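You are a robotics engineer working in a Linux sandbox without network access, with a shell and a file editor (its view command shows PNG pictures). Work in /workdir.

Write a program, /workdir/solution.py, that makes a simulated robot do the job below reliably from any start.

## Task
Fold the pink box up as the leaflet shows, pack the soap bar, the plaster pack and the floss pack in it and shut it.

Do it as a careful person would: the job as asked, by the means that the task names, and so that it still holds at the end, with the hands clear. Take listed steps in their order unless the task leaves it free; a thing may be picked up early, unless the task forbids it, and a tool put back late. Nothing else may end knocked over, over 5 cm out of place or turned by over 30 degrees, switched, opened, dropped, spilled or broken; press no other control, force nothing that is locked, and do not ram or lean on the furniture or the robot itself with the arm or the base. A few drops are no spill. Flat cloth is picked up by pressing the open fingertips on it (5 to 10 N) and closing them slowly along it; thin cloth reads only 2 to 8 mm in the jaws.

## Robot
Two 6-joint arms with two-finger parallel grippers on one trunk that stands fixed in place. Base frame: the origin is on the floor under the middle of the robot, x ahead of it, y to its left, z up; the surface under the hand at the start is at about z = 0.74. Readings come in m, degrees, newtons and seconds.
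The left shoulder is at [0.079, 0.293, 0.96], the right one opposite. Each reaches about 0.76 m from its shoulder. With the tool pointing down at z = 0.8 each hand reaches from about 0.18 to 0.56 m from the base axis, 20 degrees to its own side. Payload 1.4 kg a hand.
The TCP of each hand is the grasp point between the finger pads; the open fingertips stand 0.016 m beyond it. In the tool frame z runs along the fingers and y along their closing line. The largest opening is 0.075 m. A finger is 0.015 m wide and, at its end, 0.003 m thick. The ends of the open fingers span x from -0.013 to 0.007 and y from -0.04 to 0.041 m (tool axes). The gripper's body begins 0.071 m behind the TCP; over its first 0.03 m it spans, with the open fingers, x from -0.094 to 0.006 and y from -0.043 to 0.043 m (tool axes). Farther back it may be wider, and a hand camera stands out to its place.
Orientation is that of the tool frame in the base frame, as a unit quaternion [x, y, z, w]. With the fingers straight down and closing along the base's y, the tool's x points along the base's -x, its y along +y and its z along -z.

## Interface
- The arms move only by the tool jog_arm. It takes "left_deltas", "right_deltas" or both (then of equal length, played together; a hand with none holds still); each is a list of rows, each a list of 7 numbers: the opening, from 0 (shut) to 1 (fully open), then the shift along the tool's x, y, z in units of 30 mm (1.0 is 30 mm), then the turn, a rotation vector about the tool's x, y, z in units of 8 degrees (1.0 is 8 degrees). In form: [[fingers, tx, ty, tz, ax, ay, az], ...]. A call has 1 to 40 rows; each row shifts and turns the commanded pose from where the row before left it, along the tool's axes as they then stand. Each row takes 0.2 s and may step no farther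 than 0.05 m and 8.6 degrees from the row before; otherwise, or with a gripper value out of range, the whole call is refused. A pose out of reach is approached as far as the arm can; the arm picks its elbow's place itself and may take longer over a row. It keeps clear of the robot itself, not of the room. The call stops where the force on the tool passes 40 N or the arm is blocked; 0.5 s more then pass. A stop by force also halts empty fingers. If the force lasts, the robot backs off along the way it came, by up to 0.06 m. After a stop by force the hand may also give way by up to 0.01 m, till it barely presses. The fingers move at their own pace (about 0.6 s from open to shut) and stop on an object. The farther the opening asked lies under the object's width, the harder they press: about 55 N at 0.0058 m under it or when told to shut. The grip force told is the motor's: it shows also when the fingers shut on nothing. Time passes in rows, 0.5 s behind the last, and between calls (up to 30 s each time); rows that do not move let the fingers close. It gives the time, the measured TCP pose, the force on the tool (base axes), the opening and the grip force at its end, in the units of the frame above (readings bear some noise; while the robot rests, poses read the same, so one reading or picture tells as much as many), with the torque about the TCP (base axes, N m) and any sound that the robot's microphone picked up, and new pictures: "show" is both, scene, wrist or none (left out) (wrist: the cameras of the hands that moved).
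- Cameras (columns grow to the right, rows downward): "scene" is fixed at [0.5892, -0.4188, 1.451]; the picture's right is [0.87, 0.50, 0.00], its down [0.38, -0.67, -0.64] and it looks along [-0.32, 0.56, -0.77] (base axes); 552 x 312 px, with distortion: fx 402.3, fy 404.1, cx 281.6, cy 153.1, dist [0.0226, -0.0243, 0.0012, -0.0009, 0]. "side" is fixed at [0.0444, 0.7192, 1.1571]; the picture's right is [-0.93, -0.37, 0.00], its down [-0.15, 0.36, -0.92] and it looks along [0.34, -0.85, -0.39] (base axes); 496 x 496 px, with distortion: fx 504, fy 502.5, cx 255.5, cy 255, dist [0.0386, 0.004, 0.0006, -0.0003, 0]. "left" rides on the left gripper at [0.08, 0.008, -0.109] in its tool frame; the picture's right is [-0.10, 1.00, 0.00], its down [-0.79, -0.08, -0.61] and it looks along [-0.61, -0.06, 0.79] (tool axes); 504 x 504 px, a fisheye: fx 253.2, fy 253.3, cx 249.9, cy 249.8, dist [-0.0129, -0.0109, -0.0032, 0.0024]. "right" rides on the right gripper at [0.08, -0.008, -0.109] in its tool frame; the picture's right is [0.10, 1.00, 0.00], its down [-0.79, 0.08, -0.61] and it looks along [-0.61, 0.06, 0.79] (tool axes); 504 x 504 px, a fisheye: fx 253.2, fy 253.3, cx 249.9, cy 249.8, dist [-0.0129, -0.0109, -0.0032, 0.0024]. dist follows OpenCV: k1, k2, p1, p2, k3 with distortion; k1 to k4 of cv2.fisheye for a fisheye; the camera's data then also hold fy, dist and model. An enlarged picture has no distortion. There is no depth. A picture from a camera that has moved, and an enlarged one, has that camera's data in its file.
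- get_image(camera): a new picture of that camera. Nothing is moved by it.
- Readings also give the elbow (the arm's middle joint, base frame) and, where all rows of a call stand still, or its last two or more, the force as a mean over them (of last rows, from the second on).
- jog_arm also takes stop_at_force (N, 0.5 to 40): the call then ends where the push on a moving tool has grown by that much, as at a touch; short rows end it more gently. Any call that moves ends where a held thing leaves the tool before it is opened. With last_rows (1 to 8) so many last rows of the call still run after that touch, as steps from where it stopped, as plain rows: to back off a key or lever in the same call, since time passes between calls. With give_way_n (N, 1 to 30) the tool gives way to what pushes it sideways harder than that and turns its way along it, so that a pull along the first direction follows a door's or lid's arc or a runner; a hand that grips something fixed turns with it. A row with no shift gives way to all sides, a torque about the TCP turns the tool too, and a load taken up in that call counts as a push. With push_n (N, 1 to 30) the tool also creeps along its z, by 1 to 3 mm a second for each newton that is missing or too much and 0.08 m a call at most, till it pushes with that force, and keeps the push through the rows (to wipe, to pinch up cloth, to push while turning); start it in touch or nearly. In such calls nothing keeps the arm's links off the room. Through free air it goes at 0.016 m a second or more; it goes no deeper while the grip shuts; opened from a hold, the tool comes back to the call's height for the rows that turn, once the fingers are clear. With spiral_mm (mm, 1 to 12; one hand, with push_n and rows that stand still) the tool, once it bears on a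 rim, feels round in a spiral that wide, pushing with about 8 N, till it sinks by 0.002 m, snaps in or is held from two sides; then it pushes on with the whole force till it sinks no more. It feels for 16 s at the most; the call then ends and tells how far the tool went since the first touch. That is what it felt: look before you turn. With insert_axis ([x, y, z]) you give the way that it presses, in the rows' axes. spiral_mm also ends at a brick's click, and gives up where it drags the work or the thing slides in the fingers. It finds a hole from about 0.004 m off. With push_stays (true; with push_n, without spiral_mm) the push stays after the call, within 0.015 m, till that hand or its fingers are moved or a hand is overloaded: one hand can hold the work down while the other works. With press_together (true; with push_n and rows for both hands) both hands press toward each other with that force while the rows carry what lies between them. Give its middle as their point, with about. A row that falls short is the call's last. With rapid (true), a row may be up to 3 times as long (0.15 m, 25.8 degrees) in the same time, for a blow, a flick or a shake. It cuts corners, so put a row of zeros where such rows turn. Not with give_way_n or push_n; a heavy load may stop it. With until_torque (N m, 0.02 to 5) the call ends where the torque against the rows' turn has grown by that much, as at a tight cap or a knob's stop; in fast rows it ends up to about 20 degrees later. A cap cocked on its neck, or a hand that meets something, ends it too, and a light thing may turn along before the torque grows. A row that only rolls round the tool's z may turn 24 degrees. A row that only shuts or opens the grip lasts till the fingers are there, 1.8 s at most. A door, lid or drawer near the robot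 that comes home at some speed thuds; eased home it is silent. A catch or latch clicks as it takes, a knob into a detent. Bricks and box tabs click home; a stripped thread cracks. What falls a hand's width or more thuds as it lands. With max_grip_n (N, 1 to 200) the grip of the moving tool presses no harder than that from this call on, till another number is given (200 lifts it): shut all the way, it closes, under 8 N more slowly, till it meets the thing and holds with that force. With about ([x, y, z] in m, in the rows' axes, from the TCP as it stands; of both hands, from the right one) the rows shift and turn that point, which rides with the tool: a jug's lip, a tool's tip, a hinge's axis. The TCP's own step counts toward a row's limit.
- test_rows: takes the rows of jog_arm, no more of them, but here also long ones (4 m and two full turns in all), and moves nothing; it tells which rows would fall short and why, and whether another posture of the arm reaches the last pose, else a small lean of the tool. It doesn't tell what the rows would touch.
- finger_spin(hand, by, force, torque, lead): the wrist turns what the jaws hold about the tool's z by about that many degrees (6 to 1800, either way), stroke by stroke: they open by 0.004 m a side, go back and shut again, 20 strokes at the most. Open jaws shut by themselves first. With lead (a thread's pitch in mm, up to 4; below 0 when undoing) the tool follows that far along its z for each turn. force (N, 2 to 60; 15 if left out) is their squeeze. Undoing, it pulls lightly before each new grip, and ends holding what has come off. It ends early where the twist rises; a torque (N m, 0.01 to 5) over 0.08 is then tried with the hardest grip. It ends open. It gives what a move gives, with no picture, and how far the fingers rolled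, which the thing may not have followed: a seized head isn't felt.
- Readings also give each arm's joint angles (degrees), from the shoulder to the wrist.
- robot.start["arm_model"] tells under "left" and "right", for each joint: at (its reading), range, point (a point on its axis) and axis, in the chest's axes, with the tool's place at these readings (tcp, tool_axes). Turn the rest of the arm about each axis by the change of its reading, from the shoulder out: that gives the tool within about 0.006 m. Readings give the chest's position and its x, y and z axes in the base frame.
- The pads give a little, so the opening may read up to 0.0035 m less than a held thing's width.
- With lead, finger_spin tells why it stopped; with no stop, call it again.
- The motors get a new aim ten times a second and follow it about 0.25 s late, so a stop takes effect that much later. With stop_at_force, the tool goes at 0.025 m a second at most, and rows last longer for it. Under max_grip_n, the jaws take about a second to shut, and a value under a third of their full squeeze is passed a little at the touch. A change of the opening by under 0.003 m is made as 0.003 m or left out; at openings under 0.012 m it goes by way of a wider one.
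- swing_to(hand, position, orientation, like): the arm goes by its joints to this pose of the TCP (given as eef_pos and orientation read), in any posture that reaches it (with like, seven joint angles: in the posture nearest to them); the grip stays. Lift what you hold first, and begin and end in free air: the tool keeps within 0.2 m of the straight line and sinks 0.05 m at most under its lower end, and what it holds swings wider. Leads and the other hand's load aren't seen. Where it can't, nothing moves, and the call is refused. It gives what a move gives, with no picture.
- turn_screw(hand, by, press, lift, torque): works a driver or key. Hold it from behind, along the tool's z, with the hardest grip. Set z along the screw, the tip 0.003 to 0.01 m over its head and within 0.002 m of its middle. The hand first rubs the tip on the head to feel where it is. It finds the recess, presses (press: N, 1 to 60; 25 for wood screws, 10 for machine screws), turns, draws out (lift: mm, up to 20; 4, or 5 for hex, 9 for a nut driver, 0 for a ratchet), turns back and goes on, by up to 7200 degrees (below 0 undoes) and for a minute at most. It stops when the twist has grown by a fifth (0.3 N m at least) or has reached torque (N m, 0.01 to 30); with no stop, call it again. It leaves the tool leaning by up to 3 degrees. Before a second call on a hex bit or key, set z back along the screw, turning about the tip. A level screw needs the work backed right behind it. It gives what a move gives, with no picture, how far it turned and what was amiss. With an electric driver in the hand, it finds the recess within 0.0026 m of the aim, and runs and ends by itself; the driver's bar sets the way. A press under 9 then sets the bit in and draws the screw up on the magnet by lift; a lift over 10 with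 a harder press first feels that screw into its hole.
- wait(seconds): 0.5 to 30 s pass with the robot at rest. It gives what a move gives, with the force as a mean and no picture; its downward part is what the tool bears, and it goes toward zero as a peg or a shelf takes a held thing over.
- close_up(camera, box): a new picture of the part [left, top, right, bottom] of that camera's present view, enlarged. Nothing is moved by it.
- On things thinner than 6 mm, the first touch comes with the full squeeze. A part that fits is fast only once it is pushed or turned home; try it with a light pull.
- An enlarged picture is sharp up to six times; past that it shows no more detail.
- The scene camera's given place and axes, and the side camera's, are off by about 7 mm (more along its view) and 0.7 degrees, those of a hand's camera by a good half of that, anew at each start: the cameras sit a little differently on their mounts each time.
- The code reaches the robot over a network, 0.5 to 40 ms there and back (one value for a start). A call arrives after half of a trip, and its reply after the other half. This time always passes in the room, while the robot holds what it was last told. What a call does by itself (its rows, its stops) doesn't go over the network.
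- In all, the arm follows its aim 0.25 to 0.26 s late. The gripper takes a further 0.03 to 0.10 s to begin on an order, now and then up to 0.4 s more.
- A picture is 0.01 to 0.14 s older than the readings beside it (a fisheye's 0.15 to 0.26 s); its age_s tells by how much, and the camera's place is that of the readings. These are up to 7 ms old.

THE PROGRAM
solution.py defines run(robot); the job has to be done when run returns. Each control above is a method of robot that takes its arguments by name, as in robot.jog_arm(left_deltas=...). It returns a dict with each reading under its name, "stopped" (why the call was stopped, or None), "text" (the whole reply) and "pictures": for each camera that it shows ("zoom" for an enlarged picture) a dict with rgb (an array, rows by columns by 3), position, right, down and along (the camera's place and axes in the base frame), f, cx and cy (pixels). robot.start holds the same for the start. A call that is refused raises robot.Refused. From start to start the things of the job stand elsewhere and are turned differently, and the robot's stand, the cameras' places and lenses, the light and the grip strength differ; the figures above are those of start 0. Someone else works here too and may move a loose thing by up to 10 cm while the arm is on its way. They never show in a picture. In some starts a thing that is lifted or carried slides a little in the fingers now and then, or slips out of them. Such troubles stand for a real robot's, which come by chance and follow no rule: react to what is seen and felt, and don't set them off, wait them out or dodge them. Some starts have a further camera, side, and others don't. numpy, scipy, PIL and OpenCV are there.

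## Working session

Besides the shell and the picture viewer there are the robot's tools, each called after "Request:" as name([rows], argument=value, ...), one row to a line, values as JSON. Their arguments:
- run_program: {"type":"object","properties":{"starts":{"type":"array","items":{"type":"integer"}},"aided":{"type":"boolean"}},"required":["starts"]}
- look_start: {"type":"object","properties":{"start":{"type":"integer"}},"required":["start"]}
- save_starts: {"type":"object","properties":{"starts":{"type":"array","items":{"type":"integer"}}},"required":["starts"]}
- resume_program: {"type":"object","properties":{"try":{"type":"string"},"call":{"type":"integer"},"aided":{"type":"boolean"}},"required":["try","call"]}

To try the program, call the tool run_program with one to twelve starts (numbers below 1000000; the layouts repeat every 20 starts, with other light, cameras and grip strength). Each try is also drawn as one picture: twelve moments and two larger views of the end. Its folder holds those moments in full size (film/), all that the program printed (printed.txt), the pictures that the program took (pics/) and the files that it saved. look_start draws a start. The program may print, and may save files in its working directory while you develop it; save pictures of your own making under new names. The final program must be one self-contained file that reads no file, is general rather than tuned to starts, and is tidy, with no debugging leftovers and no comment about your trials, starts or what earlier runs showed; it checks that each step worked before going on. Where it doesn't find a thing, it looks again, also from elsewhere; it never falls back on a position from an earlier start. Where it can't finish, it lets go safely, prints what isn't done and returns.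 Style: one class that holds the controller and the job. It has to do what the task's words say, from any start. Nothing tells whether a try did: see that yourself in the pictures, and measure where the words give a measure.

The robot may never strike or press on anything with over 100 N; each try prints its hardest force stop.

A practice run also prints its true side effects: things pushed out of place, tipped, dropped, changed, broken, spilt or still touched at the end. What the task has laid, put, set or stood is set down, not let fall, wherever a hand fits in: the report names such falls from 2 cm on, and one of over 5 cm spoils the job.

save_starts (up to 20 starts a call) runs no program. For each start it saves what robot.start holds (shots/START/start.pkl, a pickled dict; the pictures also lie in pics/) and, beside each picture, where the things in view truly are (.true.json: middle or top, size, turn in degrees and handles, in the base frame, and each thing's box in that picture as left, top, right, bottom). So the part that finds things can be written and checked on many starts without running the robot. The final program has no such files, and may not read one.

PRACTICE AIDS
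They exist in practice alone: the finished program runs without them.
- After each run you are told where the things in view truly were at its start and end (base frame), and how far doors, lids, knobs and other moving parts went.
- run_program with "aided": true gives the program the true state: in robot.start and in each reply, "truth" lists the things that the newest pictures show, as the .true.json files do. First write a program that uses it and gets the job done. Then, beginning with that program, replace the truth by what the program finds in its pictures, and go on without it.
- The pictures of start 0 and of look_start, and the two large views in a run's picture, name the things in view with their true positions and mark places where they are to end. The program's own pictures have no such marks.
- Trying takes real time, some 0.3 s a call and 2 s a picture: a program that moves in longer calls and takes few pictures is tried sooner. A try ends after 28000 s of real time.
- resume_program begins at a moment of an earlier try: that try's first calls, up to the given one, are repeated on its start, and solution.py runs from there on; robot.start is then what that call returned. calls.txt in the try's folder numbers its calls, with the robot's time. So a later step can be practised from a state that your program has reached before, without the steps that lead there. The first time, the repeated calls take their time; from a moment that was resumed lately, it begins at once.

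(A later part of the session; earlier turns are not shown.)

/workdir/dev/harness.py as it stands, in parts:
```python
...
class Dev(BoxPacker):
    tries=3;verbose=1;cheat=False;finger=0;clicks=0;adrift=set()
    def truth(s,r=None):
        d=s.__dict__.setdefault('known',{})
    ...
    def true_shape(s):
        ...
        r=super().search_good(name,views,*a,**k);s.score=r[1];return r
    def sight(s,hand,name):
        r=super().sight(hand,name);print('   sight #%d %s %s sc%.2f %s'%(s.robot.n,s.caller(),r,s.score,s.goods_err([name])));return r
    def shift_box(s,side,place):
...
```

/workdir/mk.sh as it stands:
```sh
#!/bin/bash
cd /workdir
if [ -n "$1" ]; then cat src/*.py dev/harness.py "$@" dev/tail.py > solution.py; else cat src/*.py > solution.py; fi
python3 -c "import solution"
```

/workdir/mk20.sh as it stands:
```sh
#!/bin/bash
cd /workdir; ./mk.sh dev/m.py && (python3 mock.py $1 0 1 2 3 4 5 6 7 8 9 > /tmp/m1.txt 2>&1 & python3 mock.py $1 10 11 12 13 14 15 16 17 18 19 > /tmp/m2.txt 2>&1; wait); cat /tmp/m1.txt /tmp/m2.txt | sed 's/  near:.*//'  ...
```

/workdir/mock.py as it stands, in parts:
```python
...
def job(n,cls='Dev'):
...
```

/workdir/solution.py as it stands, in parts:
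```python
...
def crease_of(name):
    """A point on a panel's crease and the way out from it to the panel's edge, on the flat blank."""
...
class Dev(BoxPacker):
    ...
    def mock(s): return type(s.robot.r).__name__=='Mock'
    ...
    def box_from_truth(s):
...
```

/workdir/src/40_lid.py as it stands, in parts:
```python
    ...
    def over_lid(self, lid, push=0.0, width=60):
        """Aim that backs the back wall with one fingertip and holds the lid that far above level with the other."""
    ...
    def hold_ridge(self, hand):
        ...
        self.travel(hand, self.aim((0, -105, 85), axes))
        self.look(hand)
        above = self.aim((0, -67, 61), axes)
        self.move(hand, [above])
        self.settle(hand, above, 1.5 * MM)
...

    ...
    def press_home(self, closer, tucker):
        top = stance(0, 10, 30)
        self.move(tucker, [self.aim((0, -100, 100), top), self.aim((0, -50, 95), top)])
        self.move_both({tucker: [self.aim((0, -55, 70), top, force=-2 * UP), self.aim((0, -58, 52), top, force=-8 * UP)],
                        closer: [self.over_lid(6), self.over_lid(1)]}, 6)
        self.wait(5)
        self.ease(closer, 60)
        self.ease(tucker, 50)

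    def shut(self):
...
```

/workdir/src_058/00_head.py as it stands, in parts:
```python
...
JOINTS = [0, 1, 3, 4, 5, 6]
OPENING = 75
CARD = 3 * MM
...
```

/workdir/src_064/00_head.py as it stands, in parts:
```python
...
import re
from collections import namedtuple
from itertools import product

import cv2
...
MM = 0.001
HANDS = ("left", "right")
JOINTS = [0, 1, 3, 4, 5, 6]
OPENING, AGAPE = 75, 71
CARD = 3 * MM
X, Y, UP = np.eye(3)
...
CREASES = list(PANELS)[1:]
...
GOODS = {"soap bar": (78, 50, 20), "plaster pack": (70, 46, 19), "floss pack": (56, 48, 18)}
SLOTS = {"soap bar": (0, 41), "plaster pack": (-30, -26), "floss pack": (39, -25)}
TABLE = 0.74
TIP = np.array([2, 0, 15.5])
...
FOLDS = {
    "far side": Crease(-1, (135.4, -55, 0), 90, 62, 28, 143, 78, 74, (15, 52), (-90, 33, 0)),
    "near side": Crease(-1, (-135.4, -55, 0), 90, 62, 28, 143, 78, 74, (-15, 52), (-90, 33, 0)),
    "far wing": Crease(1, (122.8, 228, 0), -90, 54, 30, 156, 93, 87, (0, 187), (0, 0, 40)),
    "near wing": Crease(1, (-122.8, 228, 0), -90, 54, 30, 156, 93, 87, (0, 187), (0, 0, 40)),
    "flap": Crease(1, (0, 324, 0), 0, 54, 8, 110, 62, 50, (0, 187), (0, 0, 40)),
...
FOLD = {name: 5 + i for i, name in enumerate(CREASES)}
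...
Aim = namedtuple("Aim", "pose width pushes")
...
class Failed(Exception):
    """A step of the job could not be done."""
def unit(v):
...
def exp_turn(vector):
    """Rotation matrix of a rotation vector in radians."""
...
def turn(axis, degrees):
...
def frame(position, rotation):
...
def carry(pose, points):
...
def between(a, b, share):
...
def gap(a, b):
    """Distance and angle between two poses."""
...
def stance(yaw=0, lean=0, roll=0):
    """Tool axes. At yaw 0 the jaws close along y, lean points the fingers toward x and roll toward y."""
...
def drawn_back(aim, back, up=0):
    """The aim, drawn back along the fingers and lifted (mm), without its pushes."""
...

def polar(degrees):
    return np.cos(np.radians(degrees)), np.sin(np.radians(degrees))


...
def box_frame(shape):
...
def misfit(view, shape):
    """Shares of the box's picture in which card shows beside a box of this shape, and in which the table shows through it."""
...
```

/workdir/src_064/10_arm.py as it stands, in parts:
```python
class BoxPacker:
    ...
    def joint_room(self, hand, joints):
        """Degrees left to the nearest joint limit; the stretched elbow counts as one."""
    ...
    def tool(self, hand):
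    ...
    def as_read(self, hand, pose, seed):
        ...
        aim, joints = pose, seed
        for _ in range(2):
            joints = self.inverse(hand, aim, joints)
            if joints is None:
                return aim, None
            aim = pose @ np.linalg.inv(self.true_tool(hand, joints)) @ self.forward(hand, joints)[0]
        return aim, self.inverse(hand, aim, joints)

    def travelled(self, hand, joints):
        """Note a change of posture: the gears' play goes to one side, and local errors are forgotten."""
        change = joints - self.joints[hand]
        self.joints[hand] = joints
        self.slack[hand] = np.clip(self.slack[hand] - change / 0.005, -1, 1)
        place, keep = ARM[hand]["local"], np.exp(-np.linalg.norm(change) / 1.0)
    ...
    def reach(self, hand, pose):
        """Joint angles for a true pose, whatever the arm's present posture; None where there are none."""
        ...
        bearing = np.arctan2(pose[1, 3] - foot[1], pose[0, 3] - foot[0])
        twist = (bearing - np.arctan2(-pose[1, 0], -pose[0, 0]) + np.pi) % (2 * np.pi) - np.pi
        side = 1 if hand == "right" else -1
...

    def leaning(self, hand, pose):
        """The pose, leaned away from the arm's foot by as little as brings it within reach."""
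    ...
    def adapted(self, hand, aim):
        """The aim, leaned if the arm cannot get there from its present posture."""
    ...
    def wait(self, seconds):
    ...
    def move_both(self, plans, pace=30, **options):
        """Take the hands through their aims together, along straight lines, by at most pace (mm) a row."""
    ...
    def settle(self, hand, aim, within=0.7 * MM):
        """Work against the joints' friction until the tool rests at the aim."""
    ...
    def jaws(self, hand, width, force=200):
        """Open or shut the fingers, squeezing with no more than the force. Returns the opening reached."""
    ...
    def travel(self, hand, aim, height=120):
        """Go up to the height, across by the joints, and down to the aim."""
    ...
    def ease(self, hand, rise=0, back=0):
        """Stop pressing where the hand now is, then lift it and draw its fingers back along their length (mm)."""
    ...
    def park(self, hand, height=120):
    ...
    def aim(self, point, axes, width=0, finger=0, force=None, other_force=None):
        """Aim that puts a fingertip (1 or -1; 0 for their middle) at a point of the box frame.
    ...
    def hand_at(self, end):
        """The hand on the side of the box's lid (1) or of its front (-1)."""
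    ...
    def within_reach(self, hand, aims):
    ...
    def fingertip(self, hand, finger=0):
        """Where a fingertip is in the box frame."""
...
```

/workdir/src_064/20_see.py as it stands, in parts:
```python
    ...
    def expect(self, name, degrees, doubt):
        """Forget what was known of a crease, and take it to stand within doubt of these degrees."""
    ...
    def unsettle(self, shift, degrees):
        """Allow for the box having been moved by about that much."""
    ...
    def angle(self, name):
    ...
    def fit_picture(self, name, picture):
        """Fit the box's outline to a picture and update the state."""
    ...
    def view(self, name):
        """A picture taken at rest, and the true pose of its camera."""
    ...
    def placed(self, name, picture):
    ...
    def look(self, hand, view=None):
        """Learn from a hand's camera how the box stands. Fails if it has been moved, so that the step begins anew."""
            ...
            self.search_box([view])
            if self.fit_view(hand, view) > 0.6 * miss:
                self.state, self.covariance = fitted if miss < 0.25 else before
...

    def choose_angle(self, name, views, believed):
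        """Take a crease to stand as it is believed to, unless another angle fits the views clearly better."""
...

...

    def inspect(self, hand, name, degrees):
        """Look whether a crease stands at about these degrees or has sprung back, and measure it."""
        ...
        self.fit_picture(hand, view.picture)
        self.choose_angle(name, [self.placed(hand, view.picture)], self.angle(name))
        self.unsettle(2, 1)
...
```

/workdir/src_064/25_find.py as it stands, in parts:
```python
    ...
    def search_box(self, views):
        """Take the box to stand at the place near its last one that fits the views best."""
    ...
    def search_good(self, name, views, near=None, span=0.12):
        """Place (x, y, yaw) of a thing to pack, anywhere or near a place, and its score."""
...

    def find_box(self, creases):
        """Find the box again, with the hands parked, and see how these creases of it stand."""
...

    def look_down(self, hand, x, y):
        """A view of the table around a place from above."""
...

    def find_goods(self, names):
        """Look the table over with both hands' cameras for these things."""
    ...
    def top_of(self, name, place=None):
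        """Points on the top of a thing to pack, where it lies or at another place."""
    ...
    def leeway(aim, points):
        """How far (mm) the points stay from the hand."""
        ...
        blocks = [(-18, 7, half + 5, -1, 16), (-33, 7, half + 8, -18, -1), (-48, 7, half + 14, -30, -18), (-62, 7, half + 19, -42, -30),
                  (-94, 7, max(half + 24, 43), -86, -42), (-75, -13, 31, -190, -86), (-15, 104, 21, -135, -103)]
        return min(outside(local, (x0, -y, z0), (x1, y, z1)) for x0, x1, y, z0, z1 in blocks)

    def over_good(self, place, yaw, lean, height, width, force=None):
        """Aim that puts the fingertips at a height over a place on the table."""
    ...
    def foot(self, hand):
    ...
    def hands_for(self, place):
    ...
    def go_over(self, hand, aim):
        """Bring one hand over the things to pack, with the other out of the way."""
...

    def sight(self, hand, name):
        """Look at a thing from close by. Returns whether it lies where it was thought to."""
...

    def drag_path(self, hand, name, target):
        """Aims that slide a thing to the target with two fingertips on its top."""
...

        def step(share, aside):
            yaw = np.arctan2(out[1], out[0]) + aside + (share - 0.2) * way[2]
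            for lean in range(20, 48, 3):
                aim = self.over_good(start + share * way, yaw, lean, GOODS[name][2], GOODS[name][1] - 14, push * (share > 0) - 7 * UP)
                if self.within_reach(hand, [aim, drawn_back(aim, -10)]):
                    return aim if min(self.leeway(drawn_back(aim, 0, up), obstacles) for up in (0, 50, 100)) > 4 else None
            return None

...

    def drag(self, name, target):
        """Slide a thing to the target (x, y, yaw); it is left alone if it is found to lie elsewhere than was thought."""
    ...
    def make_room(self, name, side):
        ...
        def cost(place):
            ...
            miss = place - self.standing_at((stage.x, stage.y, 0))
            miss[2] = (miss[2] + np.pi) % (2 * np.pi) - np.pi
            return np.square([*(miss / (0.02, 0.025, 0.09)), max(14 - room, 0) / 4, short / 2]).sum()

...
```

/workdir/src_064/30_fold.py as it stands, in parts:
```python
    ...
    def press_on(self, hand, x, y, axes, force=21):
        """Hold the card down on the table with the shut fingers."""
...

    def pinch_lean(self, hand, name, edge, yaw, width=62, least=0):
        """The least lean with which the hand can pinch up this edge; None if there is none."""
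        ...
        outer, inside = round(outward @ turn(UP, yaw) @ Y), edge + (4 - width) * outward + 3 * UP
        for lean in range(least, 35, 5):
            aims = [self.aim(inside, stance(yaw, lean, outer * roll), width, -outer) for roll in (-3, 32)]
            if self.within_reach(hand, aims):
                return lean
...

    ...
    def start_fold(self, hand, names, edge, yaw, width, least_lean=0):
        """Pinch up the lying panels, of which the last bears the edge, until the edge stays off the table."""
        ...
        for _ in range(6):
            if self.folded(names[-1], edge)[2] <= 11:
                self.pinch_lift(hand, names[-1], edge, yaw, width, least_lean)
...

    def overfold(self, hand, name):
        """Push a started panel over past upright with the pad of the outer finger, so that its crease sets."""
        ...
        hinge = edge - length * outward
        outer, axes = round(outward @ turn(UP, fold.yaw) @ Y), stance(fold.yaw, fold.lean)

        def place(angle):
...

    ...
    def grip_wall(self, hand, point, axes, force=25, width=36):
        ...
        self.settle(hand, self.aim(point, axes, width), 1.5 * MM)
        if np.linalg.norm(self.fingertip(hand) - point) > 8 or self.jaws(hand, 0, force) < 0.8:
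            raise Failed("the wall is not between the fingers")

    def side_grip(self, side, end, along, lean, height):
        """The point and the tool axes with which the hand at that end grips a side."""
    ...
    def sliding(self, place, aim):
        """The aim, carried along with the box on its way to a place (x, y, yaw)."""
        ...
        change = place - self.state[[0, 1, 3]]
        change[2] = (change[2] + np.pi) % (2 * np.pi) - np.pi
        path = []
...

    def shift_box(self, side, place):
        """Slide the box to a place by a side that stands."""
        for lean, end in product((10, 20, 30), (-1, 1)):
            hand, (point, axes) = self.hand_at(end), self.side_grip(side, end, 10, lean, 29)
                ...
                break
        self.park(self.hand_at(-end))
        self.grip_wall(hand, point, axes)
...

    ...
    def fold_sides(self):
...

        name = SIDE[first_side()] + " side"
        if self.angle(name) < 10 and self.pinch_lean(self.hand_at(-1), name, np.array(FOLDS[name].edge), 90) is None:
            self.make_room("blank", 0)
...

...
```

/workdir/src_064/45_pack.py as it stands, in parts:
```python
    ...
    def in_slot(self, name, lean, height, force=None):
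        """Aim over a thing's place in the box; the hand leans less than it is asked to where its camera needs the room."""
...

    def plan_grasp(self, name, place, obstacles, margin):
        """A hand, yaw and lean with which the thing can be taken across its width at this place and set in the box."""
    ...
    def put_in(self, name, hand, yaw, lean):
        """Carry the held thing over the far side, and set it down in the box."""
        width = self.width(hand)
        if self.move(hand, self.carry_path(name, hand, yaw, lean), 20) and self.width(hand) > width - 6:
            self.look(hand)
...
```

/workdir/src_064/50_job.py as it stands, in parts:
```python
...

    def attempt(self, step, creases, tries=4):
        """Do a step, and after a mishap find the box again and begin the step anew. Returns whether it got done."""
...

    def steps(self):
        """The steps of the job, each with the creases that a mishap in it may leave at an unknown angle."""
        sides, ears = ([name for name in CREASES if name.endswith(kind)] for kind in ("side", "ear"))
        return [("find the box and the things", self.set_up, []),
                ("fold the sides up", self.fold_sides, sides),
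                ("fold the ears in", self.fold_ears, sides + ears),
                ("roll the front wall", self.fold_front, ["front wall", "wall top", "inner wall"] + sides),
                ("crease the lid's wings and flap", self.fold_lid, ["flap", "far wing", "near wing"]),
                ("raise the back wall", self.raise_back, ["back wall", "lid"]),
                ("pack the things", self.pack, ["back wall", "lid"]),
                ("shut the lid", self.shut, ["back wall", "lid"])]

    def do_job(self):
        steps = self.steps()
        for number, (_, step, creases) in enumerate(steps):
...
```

```bash
cd /workdir && python3 - <<'E'
def sub(p,a,b,n=1):
    s=open(p).read();assert s.count(a)>=1,(p,a);assert n is None or s.count(a)==n,(p,a,s.count(a));open(p,'w').write(s.replace(a,b))
def block(p,a,b,new):
    s=open(p).read();i=s.index(a);j=s.index(b,i) if b else len(s);open(p,'w').write(s[:i]+new+s[j:])
H,A,S,F,O,L,P,J=['src/'+n for n in '00_head.py 10_arm.py 20_see.py 25_find.py 30_fold.py 40_lid.py 45_pack.py 50_job.py'.split()]
sub(H,'90, 62, 28, 143','90, 70, 28, 143',2)
sub(H,'"plaster pack": (-30, -26), "floss pack": (39, -25)','"plaster pack": (-33, -26), "floss pack": (40, -25)')
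sub(O,'def pinch_lean(self, hand, name, edge, yaw, width=62, least=0):','def pinch_lean(self, hand, name, edge, yaw, width, least=0):')
sub(O,'np.array(FOLDS[name].edge), 90) is None','*FOLDS[name][1:4]) is None')
sub(O,'edge)[2] <= 11:','edge)[2] <= 13.5:',2)
sub(O,'''        for _ in range(2):
            if self.angle(name) < fold.least:
                self.park(holder)
                self.start_fold(pusher, [name], np.array(fold.edge), fold.yaw, fold.width)
                self.press_on(holder, *fold.hold, stance(*fold.axes))
                self.overfold(pusher, name)
                self.ease(holder, 0, 50)
                self.inspect(pusher, name, fold.rest)
                self.park(holder)
        if self.angle(name) < fold.least - 8:
            raise Failed(f"the {name} does not stay up")
''','''        for allowance in (20, 8):
            if self.angle(name) < fold.least:
                self.park(holder)
                self.start_fold(pusher, [name], np.array(fold.edge), fold.yaw, fold.width)
                self.press_on(holder, *fold.hold, stance(*fold.axes))
                self.overfold(pusher, name)
                self.ease(holder, 0, 50)
                self.inspect(pusher, name, fold.rest)
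                self.park(holder)
            if self.angle(name) < fold.least - allowance:
                raise Failed(f"the {name} does not stay up")
''')
sub(O,'- point) > 8 or','- point) > 12 or')
block(O,'        for lean, end in product((10, 20, 30), (-1, 1)):','        self.park(self.hand_at(-end))','''        def room(choice):
            hand, (point, axes) = self.hand_at(choice[1]), self.side_grip(side, choice[1], 10, choice[0], 29)
            path = self.sliding(place, self.aim(point - 45 * axes[:, 2], axes))[::3]
            return min(20, *(self.joint_room(hand, self.reach(hand, aim.pose)) for aim in path))

        lean, end = max(product((10, 20, 30), (-1, 1)), key=room)
        hand, (point, axes) = self.hand_at(end), self.side_grip(side, end, 10, lean, 29)
''')
sub(S,'> 0.6 * miss:','> 0.8 * miss:')
block(S,'    def choose_angle(','    def inspect(','''    def choose_angles(self, names, views):
        """Take these creases to stand as they are believed to, unless other angles fit the views clearly better."""
        def cost(angles):
            for name, degrees in zip(names, angles):
                self.expect(name, degrees, 8)
            return np.mean([misfit(view, self.state).sum() for view in views]) + 0.006 * (angles != believed)

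        believed = tuple(map(self.angle, names))
        cost(min([believed, *product((0, 20, 40, 60, 80, 95), repeat=len(names))], key=cost))

''')
sub(S,'self.choose_angle(name, [self.placed(hand, view.picture)], self.angle(name))','self.choose_angles([name], [self.placed(hand, view.picture)])')
block(F,'    def find_box(','    def look_down(','''    def find_box(self, groups):
        """Find the box again from above with both hands' cameras, and see how these groups of its creases stand."""
        for end, along in ((-1, -90), (1, 170)):
            hand, (x, y, _) = self.hand_at(end), carry(box_frame(self.state), along * MM * Y)
            pose = self.leaning(hand, frame([max(x, 0.3) + 0.05, y, self.state[2] + 0.24], stance(0, 5)))
            self.travel(hand, Aim(pose, OPENING, ()), 200)
        pictures = {hand: self.view(hand).picture for hand in HANDS}
        self.search_box([self.placed(*pair) for pair in pictures.items()])
        for _ in range(2):
            for names in groups:
                self.choose_angles(names, [self.placed(*pair) for pair in pictures.items()])
            self.unsettle(3, 1.5)
            for pair in pictures.items():
                self.fit_picture(*pair)
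        miss = min(misfit(self.placed(*pair), self.state).sum() for pair in pictures.items())
        self.unsettle(2, 1)
        for hand in HANDS:
            self.park(hand, 200)
        if miss > 0.15:
            raise Failed("the box is not in sight")

''')
sub(F,'(-75, -13, 31, -190, -86), (-15, 104, 21, -135, -103)]','(-75, -13, 31, -190, -86), (-90, 5, 55, -250, -190), (-15, 104, 21, -135, -103)]')
block(F,'    def sight(','    def drag_path(','''    def sight(self, hand, name, sure=False):
        """Look at a thing from close by. Returns whether it lies where it was thought to; if that is sure, it is not searched for."""
        known, picture = self.goods[name], self.view(hand).picture
        self.fit_picture(hand, picture)
        place, score = self.search_good(name, [self.placed(hand, picture)], known, 0.03 if sure else 0.12)
        if score < 0.65:
            if not sure:
                self.park(hand, 200)
                self.find_goods([name])
            return sure
        place[2] = known[2] + wrapped(place[2] - known[2], np.pi / 2 if name == "floss pack" else np.pi)
        self.goods[name] = place
        return np.linalg.norm(place[:2] - known[:2]) < 12 * MM and abs(place[2] - known[2]) < 0.2

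''')
sub(H,'def polar(degrees):','''def wrapped(angle, period=2 * np.pi):
    return (angle + period / 2) % period - period / 2


def polar(degrees):''')
sub(F,'(share - 0.2) * way[2]','(share - 0.2) * 1.35 * way[2]')
sub(F,'[aim, drawn_back(aim, -10)]','[aim, drawn_back(aim, -15), drawn_back(aim, -10, 15)]')
sub(F,'for up in (0, 50, 100)) > 4','for up in (0, 50, 100, 150)) > 4')
sub(F,'miss[2] = (miss[2] + np.pi) % (2 * np.pi) - np.pi','miss[2] = wrapped(miss[2])')
sub(O,'change[2] = (change[2] + np.pi) % (2 * np.pi) - np.pi','change[2] = wrapped(change[2])')
sub(A,'twist = (bearing - np.arctan2(-pose[1, 0], -pose[0, 0]) + np.pi) % (2 * np.pi) - np.pi','twist = wrapped(bearing - np.arctan2(-pose[1, 0], -pose[0, 0]))')
sub(L,'''        self.move(tucker, [self.aim((0, -100, 100), top), self.aim((0, -50, 95), top)])
        self.move_both({tucker: [self.aim((0, -55, 70), top, force=-2 * UP), self.aim((0, -58, 52), top, force=-8 * UP)],
                        closer: [self.over_lid(6), self.over_lid(1)]}, 6)
        self.wait(5)
        self.ease(closer, 60)
        self.ease(tucker, 50)
''','''        self.move(tucker, [self.aim((0, -100, 100), top), self.aim((0, -43, 95), top)])
        self.move_both({tucker: [self.aim((0, -46, 70), top, force=-2 * UP), self.aim((0, -48, 52), top, force=-9 * UP)],
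                        closer: [self.over_lid(6), self.over_lid(1)]}, 6)
        self.wait(5)
        height = self.fingertip(tucker)[2]
        self.ease(closer, 60)
        self.ease(tucker, 50)
        if height > 56:
            raise Failed("the lid does not go down")
''')
block(P,'    def plan_grasp(',None,'''    def in_box(self, name):
        """Where a thing lies in the box frame: x and y (mm), and the degrees by which it lies askew."""
        x, y, _ = carry(np.linalg.inv(box_frame(self.state)), self.top_of(name).mean(0)) / MM
        return np.array([x, y, np.degrees(wrapped(self.goods[name][2] - self.state[3], np.pi))])

    def is_inside(self, name):
        return np.abs(self.in_box(name)[:2]).max() < 65

    def agape(self, name):
        return GOODS[name][1] + (12 if self.is_inside(name) else 23)

    def plan_grasp(self, name, place, obstacles, margin):
        """A hand, its turn against the thing and its lean with which the thing can be taken at this place and set in the box."""
        for lean, hand in product((20, 15, 25, 30), self.hands_for(place)):
            out = np.r_[unit(place[:2] - self.foot(hand)), 0]
            facing = np.pi * (out @ exp_turn(UP * place[2]) @ X < 0)
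            for turned in (facing, facing + np.pi):
                aims = [self.over_good(place + out * margin * MM, place[2] + turned + np.radians(skewed), lean, height, self.agape(name))
                        for height in (4, 72, 110, 150) for skewed in (-margin / 2, margin / 2)]
                if (self.within_reach(hand, aims[:4] + [self.in_slot(name, lean, height) for height in (7, 72)])
                        and min(self.leeway(aim, obstacles) for aim in aims) > 2 + margin / 3):
                    return hand, turned, lean
        return None

    def handy_place(self, name, obstacles):
        """The nearest place to which a thing can be slid so that a hand can take it."""
        start, low = self.goods[name], obstacles[obstacles[:, 2] < self.state[2] + 0.04, :2]
        moves = np.array(list(product(np.arange(-150, 46, 15) * MM, np.arange(-180, 181, 30) * MM, np.radians([0, 20, -20, 40, -40, 60, -60]))))
        for move in sorted(moves, key=lambda move: np.linalg.norm(move * (0.7, 1, 0.1))):
            tops = [self.top_of(name, start + share * move) for share in (0.3, 0.55, 0.8, 1)]
            if (min(np.linalg.norm(top[:, None, :2] - low, axis=-1).min() for top in tops) > 12 * MM
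                    and tops[-1][:, 0].max() < self.row_end + 5 * MM and self.plan_grasp(name, start + move, obstacles, 15)):
                return start + move
        raise Failed(f"there is no place at which the {name} could be taken")

    def bring_within_reach(self):
        """Slide those things nearer that could not be taken where they lie once the lid is up."""
        for name in sorted(self.goods, key=lambda name: abs(self.goods[name][1] - self.state[1])):
            for _ in range(3):
                lying, self.state[FOLD["back wall"]] = self.state[FOLD["back wall"]], np.radians(45)
                obstacles, self.state[FOLD["back wall"]] = self.obstacles(name), lying
                if self.plan_grasp(name, self.goods[name], obstacles, 5) is None:
                    self.drag(name, self.handy_place(name, obstacles))

    def grasp(self, name, hand, turned, lean):
        """Take a thing across its width. Returns whether the fingers hold it."""
        def over(height, width):
            return self.over_good(self.goods[name], self.goods[name][2] + turned, lean, height + 3 * self.is_inside(name), width)

        self.go_over(hand, over(72, OPENING))
        if not self.sight(hand, name, self.is_inside(name)):
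            return False
        above, down = over(30, self.agape(name)), over(4, self.agape(name))
        if not self.within_reach(hand, [above, down]):
            return False
        self.move(hand, [over(66, above.width), above], 20)
        self.settle(hand, above, 1.5 * MM)
        self.move(hand, [down], 8)
        if gap(self.tool(hand), down.pose)[0] < 9 * MM:
            self.settle(hand, down, 1.5 * MM)
            if abs(self.jaws(hand, 0, 10) - GOODS[name][1] - 2) < 9:
                self.carried = hand, down._replace(width=0)
                return True
        self.jaws(hand, down.width)
        self.ease(hand, 70)
        return False

    def carry_path(self, name, hand, turned, lean):
        """The lowest way from where a thing is held to over its place in the box that keeps the hand off the lid."""
        place, box, obstacles = self.goods[name], box_frame(self.state), self.obstacles(name)
        yaw, end = place[2] + turned, self.in_slot(name, lean, 72)
        twist = wrapped(np.arctan2(box[1, 0], box[0, 0]) - yaw)
        ways = [[self.over_good(place, yaw, lean, 72, 0),
                 self.over_good(place[:2] - max(self.in_box(name)[1] - level, 0) * MM * box[:2, 1], yaw + share * twist, lean, height, 0)]
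                for height, level, share in product((72, 95), (40, 10), (0.2, 0, 0.4))]
        for way in ways + [[self.over_good(place, yaw, lean, height, 0) for height in (72, 210)] + [self.in_slot(name, lean, 210)]]:
            with suppress(Failed):
                poses = [self.leaning(hand, aim.pose) for aim in way] + [end.pose]
                passed = [Aim(between(a, b, part), 50, ()) for a, b in zip(poses, poses[1:]) for part in np.linspace(0.1, 1, 10)]
                if min(self.leeway(aim, obstacles) for aim in passed) > (8 if len(way) == 2 else 0) and self.within_reach(hand, passed[2::3]):
                    return [Aim(pose, 0, ()) for pose in poses]
        raise Failed(f"there is no free way to carry the {name}")

    def put_in(self, name, hand, turned, lean):
        """Carry the held thing over the far side, set it down in the box and see where it has come to lie."""
        width, over = self.width(hand), self.in_slot(name, lean, 35)
        if self.move(hand, self.carry_path(name, hand, turned, lean), 20) and self.width(hand) > width - 6:
            self.look(hand)
            if self.move(hand, [self.in_slot(name, lean, 66), over], 12):
                self.settle(hand, over, 1.5 * MM)
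                self.move(hand, [self.in_slot(name, lean, 7, force=-1.5 * UP)], 6)
        held = self.width(hand) > width - 6
        self.jaws(hand, width + 8)
        self.carried = None
        self.goods[name] = np.r_[carry(self.tool(hand), TIP * MM)[:2], self.state[3]]
        here = Aim(self.tool(hand), width + 8, ())
        self.move(hand, [self.adapted(hand, aim) for aim in (drawn_back(here, 0, 3), drawn_back(here, 0, 75), drawn_back(here, 0, 90)._replace(width=OPENING))], 15)
        self.sight(hand, name, held and self.is_inside(name))

    def pack_good(self, name):
        """Put a thing in the box. Where it comes to lie off its place, it is taken up again, twice at the most."""
        corrections = 0
        for _ in range(10):
            obstacles = self.obstacles(name)
            plan = self.plan_grasp(name, self.goods[name], obstacles, 0)
            if self.is_inside(name):
                if plan is None or corrections == 2 or (np.abs(self.in_box(name) - (*SLOTS[name], 0)) < (6, 9, 12)).all():
                    self.packed[name] = self.goods.pop(name)
                    return
                corrections += 1
            if plan is None:
                self.drag(name, self.handy_place(name, obstacles))
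            elif self.grasp(name, *plan):
                self.put_in(name, *plan)
        raise Failed(f"the {name} cannot be packed")

    def pack(self):
        for name in sorted(self.goods, key=lambda name: abs(self.goods[name][1] - self.state[1])):
            self.pack_good(name)
''')
sub(P,'''        width, over = self.width(hand), self.in_slot(name, lean, 35)
''','''        width = self.width(hand)
''')
sub(P,'''            self.look(hand)
            if self.move''','''            self.look(hand)
            over = self.in_slot(name, lean, 35)
            if self.move''')
sub(H,'from collections import namedtuple\n','from collections import namedtuple\nfrom contextlib import suppress\n')
sub(H,'OPENING, AGAPE = 75, 71','OPENING = 75')
block(J,'    def steps(','    def do_job(','''    def steps(self):
        """The steps of the job, each with the groups of creases that a mishap in it may leave at unknown angles."""
        sides, ears, wings = ([[name] for name in CREASES if name.endswith(kind)] for kind in ("side", "ear", ("wing", "flap")))
        lid = [["back wall", "lid"], ["flap"]]
        return [("find the box and the things", self.set_up, []),
                ("fold the sides up", self.fold_sides, sides),
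                ("fold the ears in", self.fold_ears, sides + ears),
                ("roll the front wall", self.fold_front, [["front wall", "wall top"], ["wall top", "inner wall"]] + sides),
                ("crease the lid's wings and flap", self.fold_lid, wings),
                ("raise the back wall", self.raise_back, lid),
                ("pack the things", self.pack, lid),
                ("shut the lid", self.shut, lid)]

''')
sub(J,'def attempt(self, step, creases, tries=4):','def attempt(self, step, creases, tries=5):')
sub('dev/harness.py','''    def sight(s,hand,name):
        r=super().sight(hand,name)''','''    def sight(s,hand,name,*a):
        r=super().sight(hand,name,*a)''')
sub('dev/harness.py','tries=3;','tries=4;')
E
cat mock.py; cat dev/m.py
```

```text
import pickle,sys,json,glob,numpy as np
from scipy.spatial.transform import Rotation as Rot
from scipy.spatial import ConvexHull
from showtrue import truth
def prism(levels): return np.array([(x,y,z) for z,xs,ys in levels for x in xs for y in ys],float)
def parts(w,sg=1):
    h=w/2;P={}
    for s in(-1,1):
        def lv(z,x0,t,i=0): return (z,(x0,7),(s*(h+i),s*(h+t)))
        P['tip%d'%s]=prism([lv(16,-3,2.5),lv(-18,-33,8)]);P['mid%d'%s]=prism([lv(-18,-33,8),lv(-42,-62,19)]);P['root%d'%s]=prism([lv(-42,-62,19),lv(-54,-94,24),lv(-68,-94,24)])
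    P['body']=prism([(z,(-94,6),(-43,43)) for z in(-62,-86)])
    P['motor']=np.array([(-44+31*np.cos(a),31*np.sin(a),z) for a in np.arange(8)*np.pi/4+np.pi/8 for z in(-86,-190)])
    P['stalk']=prism([(z,(-15,80),(sg*8-5,sg*8+5)) for z in(-114,-125)])
    P['cam']=prism([(z,(73,104),(sg*8-13,sg*8+13)) for z in(-103,-135)])
    return P
_c={}
def solid(P):
    H=ConvexHull(P);E={tuple(sorted((s[i],s[(i+1)%3]))) for s in H.simplices for i in range(3)}
    pts=np.concatenate([np.linspace(P[a],P[b],max(2,int(np.linalg.norm(P[a]-P[b])/8))) for a,b in E])
    return pts,np.unique(H.equations.round(4),axis=0)
def hand(w,sg):
    k=(round(w),sg)
    if k not in _c:_c[k]={n:solid(P) for n,P in parts(round(w),sg).items()}
    return _c[k]
def sd(eq,p): return (p@eq[:,:3].T+eq[:,3]).max(1).min()
class Mock:
    class Refused(Exception): pass
    def __init__(s,n,check=True):
        s.start=pickle.load(open(f'/workdir/shots/{n}/start.pkl','rb'));s.T=truth(n);s.start['truth']=list(s.T.values());s.r=dict(s.start);s.t=0;s.tag='';s.check=check;s.worst={};s.trace=[]
    def bind(s,job): s.job=job;s.P={h:job.command[h] for h in('left','right')};s.q={h:job.read_joints(h) for h in s.P};s.w={h:job.opening[h] for h in s.P}
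    def note(s,k,d,lim):
        k=(s.tag,k[0]),k[1]
        if d<lim and d<s.worst.get(k[0],(99,))[0]:s.worst[k[0]]=(d,k[1],s.t)
    def collide(s,moved):
        import solution as S
        G={}
        for h in s.P:
            T=s.job.true_tool(h,s.q[h]).copy();T[:3,3]*=1000;_,pt,ax=s.job.forward(h,s.q[h]);pt=pt*1000
            balls=[(pt[4]+28*ax[4],42),(pt[3],45)]+[(p,35) for p in np.linspace(pt[2],pt[3],7)]
            G[h]=(T,np.linalg.inv(T),hand(s.w[h],1 if h=='left' else -1),balls)
        W={h:{n:S.carry(G[h][0],v[0]) for n,v in G[h][2].items()} for h in G}
        for a,b in(('left','right'),('right','left')):
            allp=S.carry(G[a][1],np.concatenate(list(W[b].values())))
            for n,(p,eq) in G[a][2].items():
                s.note(('hands',a+n),sd(eq,allp),30)
                for c,r in G[b][3]:s.note(('hands',a+n+'-arm'),np.linalg.norm(W[a][n]-c,axis=1).min()-r,30)
            for c,r in G[a][3]:
                for c2,r2 in G[b][3]:s.note(('hands','arms'),np.linalg.norm(c-c2)-r-r2,30)
        poses,_=S.panel_poses(s.job.state)
        for h in moved:
            for n,p in W[h].items():
                s.note(('plate',h+n),np.maximum.reduce([p[:,0]-170,np.abs(p[:,1])-450,800-p[:,2],p[:,2]-853]).min(),8)
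                if not n.startswith('tip'):s.note(('table',h+n),p[:,2].min()-740,8)
                for k,t in s.T.items():
                    if 'size' in t and not k.startswith('pink box') and 'centre' in t:
                        l=np.abs((p-np.array(t['centre'])*1000)@S.turn(S.UP,t['yaw']))-np.array(t['size'])*500
                        s.note((k,h+n),l.max(1).min(),3)
            for k,T in poses.items():
                if k not in _c:
                    o=S.outline(k);g=np.stack(np.meshgrid(*[np.linspace(o[:,i].min(),o[:,i].max(),14) for i in(0,1)],[0]),-1).reshape(-1,3);_c[k]=g[S.on_panel(k,g,1e-4)]
                p=S.carry(G[h][1],S.carry(T,_c[k])*1000)
                for n,(_,eq) in G[h][2].items():
                    if not n.startswith('tip'):s.note((k,h+n),sd(eq,p)-1.5,2)
    def report(s):
        for (tag,k),(d,n,t) in s.worst.items():print('  near: t=%.0f %s: %s / %s %.0f'%(t,tag,k,n,d))
    def jog_arm(s,left_deltas=None,right_deltas=None,**k):
        import solution as S
        r=dict(s.r);r['pictures']={};D={h:v for h,v in(('left',left_deltas),('right',right_deltas)) if v}
        for i in range(len(next(iter(D.values())))):
            for h in D:
                w=D[h][i]
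                assert np.linalg.norm(w[1:4])*.03<=0.05 and np.linalg.norm(w[4:])*8<=8.6 and 0<=w[0]<=1,w
                s.P[h]=s.P[h]@S.nudge(np.r_[np.array(w[1:4])*.03,np.radians(w[4:])*8]);q=s.job.inverse(h,s.P[h],s.q[h])
                if s.job.joint_room(h,q)<0: print('MOCK: limit',s.tag,h,s.P[h][:3,3]*1000,None if q is None else np.degrees(q))
                if q is not None:s.q[h]=q
                if not(k.get('max_grip_n',200)<200 or s.__dict__.get('hold'+h)):s.w[h]=w[0]*75
                if 'max_grip_n' in k:
                    s.__dict__['hold'+h]=k['max_grip_n']<200
                    s.w[h]=s.w[h]-8 if k['max_grip_n']<200 else w[0]*75
                r[h+'_width']=s.w[h]/1000
            s.t+=.2
            if s.check:s.collide(D)
        for h in D:r[h+'_eef_pos']=s.P[h][:3,3].tolist();r[h+'_orientation']=Rot.from_matrix(s.P[h][:3,:3]).as_quat().tolist();r[h+'_joint angles']=np.insert(np.degrees(s.q[h]),2,0).tolist()
        s.t+=.5;r['time']=s.t;r['stopped']=None;s.r=r;return r
    def swing_to(s,hand,position,orientation,like):
        import solution as S
        h=hand;s.P[h]=S.frame(position,Rot.from_quat(orientation).as_matrix());s.q[h]=np.radians(like)[S.JOINTS];r=dict(s.r)
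        r[h+'_eef_pos']=position;r[h+'_orientation']=orientation;r[h+'_joint angles']=like;s.r=r;return r
    def wait(s,seconds): s.t+=seconds;return s.r
    def get_image(s,camera):
        p=dict(s.start['pictures'][camera]);p['rgb']=p['rgb']*0+100;return {'pictures':{camera:p},'text':'','stopped':None}
    def close_up(s,camera,box): return {'pictures':{'zoom':s.get_image(camera)['pictures'][camera]}}
def job(n,cls='Dev'):
    import solution as S
    return S.fresh(Mock(n),getattr(S,cls))
if __name__=='__main__':
    import solution as S
    S.COMPLIANCE=S.COMPLIANCE*0
    for a in sys.argv[1:]:
        if a=='-':continue
        m=Mock(int(a),'-' not in sys.argv);print('start',a);S.run(m);m.report();print('  mock time %.0f'%m.t)
def run(robot):
    s=fresh(robot);s.box_from_truth();T=robot.T
    s.goods={g:np.r_[T[g]['centre'][:2],np.radians(T[g]['yaw'])] for g in GOODS};s.row_end=max(s.top_of(g)[:,0].max() for g in GOODS)
    s.table_edge=round((T['soap bar']['centre'][0]-.35)*20)/20
    def sight(h,n):
        T[n]['centre'][:2]=s.goods[n][:2];T[n]['yaw']=np.degrees(s.goods[n][2]);return True
    s.sight=sight
    for nm in('shift_box','drag','drag_blank'):
        def w(*a,f=getattr(s,nm),nm=nm):
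            print(' %s %s(%.0f %.0f %.0f)'%(nm[0].upper(),str(a[0])[:2],*(a[-1]*[1000,1000,57.3])),end='');return f(*a)
        setattr(s,nm,w)
    f0=s.folded;s.folded=lambda n,p:f0(n,p)+[0,0,20*(s.angle(n)>2)]
    wd=s.width;s.width=lambda h:48 if s.opening[h]==0 and s.packing else max(wd(h),1)
    s.packing=False
    def step(f,*a):
        try:f(*a)
        except Failed as e:
            import traceback;print('   FAILED',e,[x.name for x in traceback.extract_tb(e.__traceback__)][1:]);raise
    step(s.calibrate);step(s.fold_sides);step(s.fold_ears)
    s.wait=lambda t:setattr(s,'clicks',2)
    step(s.fold_front);step(s.fold_lid);step(s.raise_back);s.packing=True;step(s.pack);s.packing=False
    step(s.shut)
```

```bash
cd /workdir && sed -i 's/def sight(h,n):/def sight(h,n,*a):/' dev/m.py && time ./mk20.sh -
```

```text
0 D so(506 173 87) drag soap bar to [505.7 173. 87. ] S 1(355 -30 4) shift to [355. -30. 4.] S 1(335 -90 4) shift to [335. -90. 4.] S 1(360 -75 -4) shift to [360. -75. -4.] S 1(345 -25 0) shift to [345. -25. 0.] mock time 607
1 D fl(504 -157 -81) drag floss pack to [ 504.1 -157. -81. ] S 1(355 45 176) shift to [355. 45. 176.] S 1(340 90 174) shift to [340. 90. 174.] S 1(340 60 188) shift to [340. 60. 188.] S 1(335 40 180) shift to [335. 40. 180.] mock time 619
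2 D fl(505 -121 -79) drag floss pack to [ 505.1 -121. -79. ] S 1(365 -30 0) shift to [365. -30. 0.] S 1(345 -90 2) shift to [345. -90. 2.] S 1(370 -90 -2) shift to [370. -90. -2.] S 1(345 -40 0) shift to [345. -40. 0.] mock time 614
3 D pl(494 -45 -83) drag plaster pack to [493.6 -45. -83. ] D fl(495 -157 -116) drag floss pack to [ 495.2 -157. -116. ] S 1(350 -30 2) shift to [350. -30. 2.] S 1(335 -90 4) shift to [335. -90. 4.] S 1(360 -60 -4) shift to [360. -60. -4.] S 1(340 -40 0) shift to [340. -40. 0.] mock time 618
4 S -1(395 -30 0) shift to [395. -30. 0.] S 1(395 -90 0) shift to [395. -90. 0.] S 1(405 -90 -6) shift to [405. -90. -6.] S 1(395 -40 0) shift to [395. -40. 0.] D pl(556 -30 -110) drag plaster pack to [ 556. -30. -110.] D fl(571 -140 -108) drag floss pack to [ 571. -140. -108.] D so(592 144 -66) drag soap bar to [592. 144. -66.]
5 S 1(365 -30 0) shift to [365. -30. 0.] S 1(360 -90 0) shift to [360. -90. 0.] S 1(380 -90 0) shift to [380. -90. 0.] S 1(360 -40 0) shift to [360. -40. 0.] mock time 597
6 D fl(499 -120 -66) drag floss pack to [ 499.3 -120. -66. ] S 1(355 -45 6) shift to [355. -45. 6.] S 1(345 -120 2) shift to [ 345. -120. 2.] S 1(365 -75 -2) shift to [365. -75. -2.] S 1(340 -40 0) shift to [340. -40. 0.] mock time 620
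7 D fl(491 -178 -124) drag floss pack to [ 491.4 -178. -124. ] S 1(350 0 4) shift to [350. 0. 4.] S 1(340 -30 2) shift to [340. -30. 2.] S 1(335 -75 6) shift to [335. -75. 6.] S 1(350 -60 -6) shift to [350. -60. -6.] S 1(340 -40 0) shift to [340. -40. 0.] mock time 628
8 D fl(576 -118 55) drag floss pack to [ 575.7 -118. 55. ] S -1(365 -30 0) shift to [365. -30. 0.] S 1(360 -90 0) shift to [360. -90. 0.] S 1(380 -90 0) shift to [380. -90. 0.] S 1(360 -40 0) shift to [360. -40. 0.] D pl(544 36 -73) drag plaster pack to [544. 36. -73.] D so(555 198 -83) drag soap bar to [555. 198. -83.] mock tim
9 S -1(365 -30 0) shift to [365. -30. 0.] S 1(360 -90 0) shift to [360. -90. 0.] S 1(380 -90 0) shift to [380. -90. 0.] S 1(360 -40 0) shift to [360. -40. 0.] D fl(562 -34 -113) drag floss pack to [ 562. -34. -113.] D pl(551 64 -76) drag plaster pack to [551. 64. -76.] D so(572 194 -78) drag soap bar to [572. 194. -78.] mock tim
10 S 1(365 -30 0) shift to [365. -30. 0.] S 1(360 -90 0) shift to [360. -90. 0.] S 1(380 -90 0) shift to [380. -90. 0.] S 1(360 -40 0) shift to [360. -40. 0.] D so(504 44 -102) drag soap bar to [ 504. 44. -102.] mock time 615
11 D [ (440 -30 0) S -1(395 -30 0) shift to [395. -30. 0.] S 1(395 -90 0) shift to [395. -90. 0.] S 1(405 -90 -6) shift to [405. -90. -6.] S 1(395 -40 0) shift to [395. -40. 0.] D pl(571 -80 -110) drag plaster pack to [ 571. -80. -110.] D so(575 125 -75) drag soap bar to [575. 125. -75.] mock time 632
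12 S 1(355 -30 4) shift to [355. -30. 4.] D pl(501 58 -95) drag plaster pack to [500.8 58. -95. ] S 1(345 -90 6) shift to [345. -90. 6.] S 1(370 -75 -2) shift to [370. -75. -2.] S 1(340 -40 0) shift to [340. -40. 0.] mock time 610
13 S -1(395 -30 0) shift to [395. -30. 0.] S 1(395 -90 0) shift to [395. -90. 0.] S 1(405 -90 -6) shift to [405. -90. -6.] S 1(395 -40 0) shift to [395. -40. 0.] D so(545 48 -81) drag soap bar to [545. 48. -81.] D fl(588 -109 -119) drag floss pack to [ 588. -109. -119.] D pl(629 224 22) drag plaster pack to [629. 224. 22.] mock 
14 S 1(355 -30 0) shift to [355. -30. 0.] S 1(350 -75 0) shift to [350. -75. 0.] S 1(345 -75 -8) shift to [345. -75. -8.] S 1(340 -40 0) shift to [340. -40. 0.] mock time 595
15 S -1(395 -30 0) shift to [395. -30. 0.] S 1(395 -90 0) shift to [395. -90. 0.] S 1(405 -90 -6) shift to [405. -90. -6.] S 1(395 -40 0) shift to [395. -40. 0.] D pl(580 -111 -117) drag plaster pack to [ 580. -111. -117.] D so(574 101 -72) drag soap bar to [574. 101. -72.] mock time 624
16 D fl(505 -211 -110) drag floss pack to [ 504.6 -211. -110. ] S 1(365 -30 0) shift to [365. -30. 0.] S 1(360 -90 0) shift to [360. -90. 0.] S 1(380 -90 0) shift to [380. -90. 0.] S 1(360 -40 0) shift to [360. -40. 0.] D so(507 71 -108) drag soap bar to [ 507. 71. -108.] mock time 620
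17 D fl(491 -231 -68) drag floss pack to [ 490.5 -231. -68. ] S 1(365 -15 4) shift to [365. -15. 4.] S 1(340 -75 2) shift to [340. -75. 2.] S 1(360 -75 -4) shift to [360. -75. -4.] S 1(345 -40 2) shift to [345. -40. 2.] mock time 605
18 FAILED the right arm cannot reach [0.462, -0.004, 0.771] ['fold_sides', 'crease', 'crease', 'start_fold', 'pinch_lift', 'travel', 'move', 'move', 'move_both', 'command_for'] mock time 41
19 S 1(355 -45 6) shift to [355. -45. 6.] S 1(340 -90 2) shift to [340. -90. 2.] S 1(375 -120 0) shift to [ 375. -120. 0.] S 1(350 -40 2) shift to [350. -40. 2.] mock time 605
real	2m53.800s
user	5m28.545s
sys	0m0.355s
```

```bash
cd /workdir && cat > dev/ed.py <<'E'
def sub(p,a,b,n=1):
    s=open(p).read();assert s.count(a)>=1,(p,a);assert n is None or s.count(a)==n,(p,a,s.count(a));open(p,'w').write(s.replace(a,b))
def block(p,a,b,new):
    s=open(p).read();i=s.index(a);j=s.index(b,i) if b else len(s);open(p,'w').write(s[:i]+new+s[j:])
H,A,S,F,O,L,P,J=['/workdir/src/'+n for n in '00_head.py 10_arm.py 20_see.py 25_find.py 30_fold.py 40_lid.py 45_pack.py 50_job.py'.split()]
E
python3 - <<'E'
exec(open('dev/ed.py').read())
sub(O,'''        for lean in range(least, 35, 5):
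            aims = [self.aim(inside, stance(yaw, lean, outer * roll), width, -outer) for roll in (-3, 32)]
''','''        for lean in range(least, 40, 5):
            aims = [self.aim(inside + (8, 0, up), stance(yaw, lean, outer * roll), width, -outer) for roll, up in ((-3, 18), (-3, -10), (32, 0))]
''')
sub(O,'''        outer, axes = round(outward @ turn(UP, fold.yaw) @ Y), stance(fold.yaw, fold.lean)
''','''        outer = round(outward @ turn(UP, fold.yaw) @ Y)
        axes = stance(fold.yaw, self.pinch_lean(hand, name, *fold[1:5]) or fold.lean)
''')
sub(O,'*FOLDS[name][1:4]) is None','*FOLDS[name][1:5]) is None')
E
./mk.sh dev/m.py; (python3 mock.py 18 13 > /tmp/m1.txt 2>&1 & python3 mock.py 11 8 > /tmp/m2.txt 2>&1; wait); cat /tmp/m1.txt /tmp/m2.txt | grep -v 'drag \|shift to' | grep -E 'start |FAIL|MOCK|put_in|grasp|drag|hold_ridge|pinch|overfold|mock time' | cut -c1-130
```

```text
start 18
  near: t=67 overfold: hands / leftroot1 11
  near: t=227 pinch_lift: far front ear / rightmid1 -3
  near: t=533 put_in: wall top / rightmid-1 2
  near: t=533 put_in: inner wall / rightmid-1 2
  mock time 608
start 13
  near: t=128 overfold: hands / leftroot1 11
  near: t=229 pinch_lift: far front ear / rightmid1 -3
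  near: t=586 put_in: wall top / leftmid-1 1
  near: t=586 put_in: inner wall / leftmid-1 1
  near: t=573 grasp: lid / leftcam -0
  near: t=573 grasp: far wing / leftcam 0
  near: t=573 grasp: flap / leftcam 2
  near: t=576 put_in: far wing / leftcam 2
  near: t=576 put_in: lid / leftcam -0
  mock time 641
start 11
   FAILED the near side is out of reach ['fold_sides', 'crease', 'crease', 'start_fold', 'pinch_lift']
FAILED the near side is out of reach
  mock time 40
start 8
  near: t=139 overfold: hands / leftroot1 11
  near: t=240 pinch_lift: far front ear / rightmid1 -3
  near: t=559 put_in: wall top / rightmid-1 2
  near: t=559 put_in: inner wall / rightmid-1 2
  mock time 634
```

```bash
cd /workdir && cat > /tmp/t.py <<'E'
import sys;sys.path.insert(0,'/workdir')
from solution import *
import mock
s=mock.job(11);s.box_from_truth()
np.set_printoptions(precision=0,suppress=True)
for box in [(.44,-.03,0),(.44,-.06,0),(.44,-.09,0),(.44,-.06,-8),(.44,-.06,8),(.471,.019,14)]:
  s.state[[0,1,3]]=box[0],box[1],np.radians(box[2])
  for lean in (18,28,38):
    o=[]
    for roll,up in ((-3,18),(-3,-10),(29,0)):
        outward=crease_of('near side')[1];outer=round(outward@turn(UP,90)@Y);inside=np.array([-135.4,-55,0])+(4-70)*outward+3*UP
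        a=s.aim(inside+(0,0,up),stance(90,lean,outer*roll),70,-outer)
        jr=s.joint_room;s.joint_room=lambda h,q:99;q=s.reach('right',a.pose);del s.joint_room
        o.append(None if q is None else np.degrees(q))
    print(box,lean,*o)
E
python3 /tmp/t.py
```

```text
(0.44, -0.03, 0) 18 [ 37.  27. 122.  18.  78. -52.] [ 37.  31. 123.  12.  78. -52.] [ 29.  52.  83.  63.  61. -61.]
(0.44, -0.03, 0) 28 [ 33.  24. 129.   9.  68. -55.] [ 33.  29. 130.   3.  68. -55.] [ 25.  48.  91.  55.  53. -63.]
(0.44, -0.03, 0) 38 [ 28.  23. 134.   0.  58. -57.] [ 28.  29. 135.  -7.  58. -57.] [ 21.  46.  98.  48.  45. -63.]
(0.44, -0.06, 0) 18 [ 33.  24. 126.  17.  77. -56.] [ 33.  29. 127.  11.  77. -56.] [ 25.  50.  87.  62.  62. -65.]
(0.44, -0.06, 0) 28 [ 28.  22. 132.  10.  67. -60.] [ 28.  27. 133.   3.  67. -60.] [ 21.  47.  93.  56.  54. -67.]
(0.44, -0.06, 0) 38 [ 22.  22. 137.   3.  56. -63.] [ 22.  28. 137.  -4.  56. -63.] [ 17.  45.  99.  51.  46. -69.]
(0.44, -0.09, 0) 18 [ 28.  22. 130.  17.  76. -61.] [ 28.  27. 131.  11.  76. -61.] [ 21.  48.  90.  62.  63. -69.]
(0.44, -0.09, 0) 28 [ 23.  20. 135.  11.  65. -65.] [ 23.  26. 136.   4.  65. -65.] [ 17.  46.  96.  58.  55. -72.]
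(0.44, -0.09, 0) 38 [ 17.  20. 138.   6.  55. -70.] [ 17.  27. 139.  -1.  55. -70.] [ 12.  45. 100.  54.  47. -75.]
(0.44, -0.06, -8) 18 [ 36.  24. 126.  15.  79. -45.] [ 36.  29. 128.   8.  79. -45.] [ 26.  47.  92.  55.  59. -55.]
(0.44, -0.06, -8) 28 [ 32.  21. 134.   4.  71. -47.] [ 32.  27. 135.  -3.  71. -47.] [ 22.  43. 100.  47.  52. -56.]
(0.44, -0.06, -8) 38 [ 27.  20. 141.  -7.  61. -49.] [ 27.  27. 142. -14.  61. -49.] [ 18.  40. 108.  38.  44. -56.]
(0.44, -0.06, 8) 18 [ 30.  25. 125.  21.  74. -67.] [ 30.  30. 126.  15.  74. -67.] [ 24.  53.  82.  69.  65. -74.]
(0.44, -0.06, 8) 28 [ 24.  24. 128.  17.  64. -72.] [ 24.  29. 130.  10.  64. -72.] [ 20.  51.  86.  65.  57. -77.]
(0.44, -0.06, 8) 38 [ 18.  25. 131.  14.  53. -77.] [ 18.  30. 131.   8.  53. -77.] [ 16.  50.  90.  63.  49. -81.]
(0.471, 0.019, 14) 18 [ 36.  36. 105.  29.  74. -68.] [ 36.  40. 106.  24.  74. -68.] [ 31.  71.  45.  87.  65. -74.]
(0.471, 0.019, 14) 28 [ 31.  35. 109.  24.  64. -71.] [ 31.  39. 110.  19.  64. -71.] [ 27.  67.  54.  81.  56. -76.]
(0.471, 0.019, 14) 38 [ 26.  35. 112.  21.  54. -75.] [ 26.  40. 113.  15.  54. -75.] [ 24.  65.  61.  76.  48. -78.]
```

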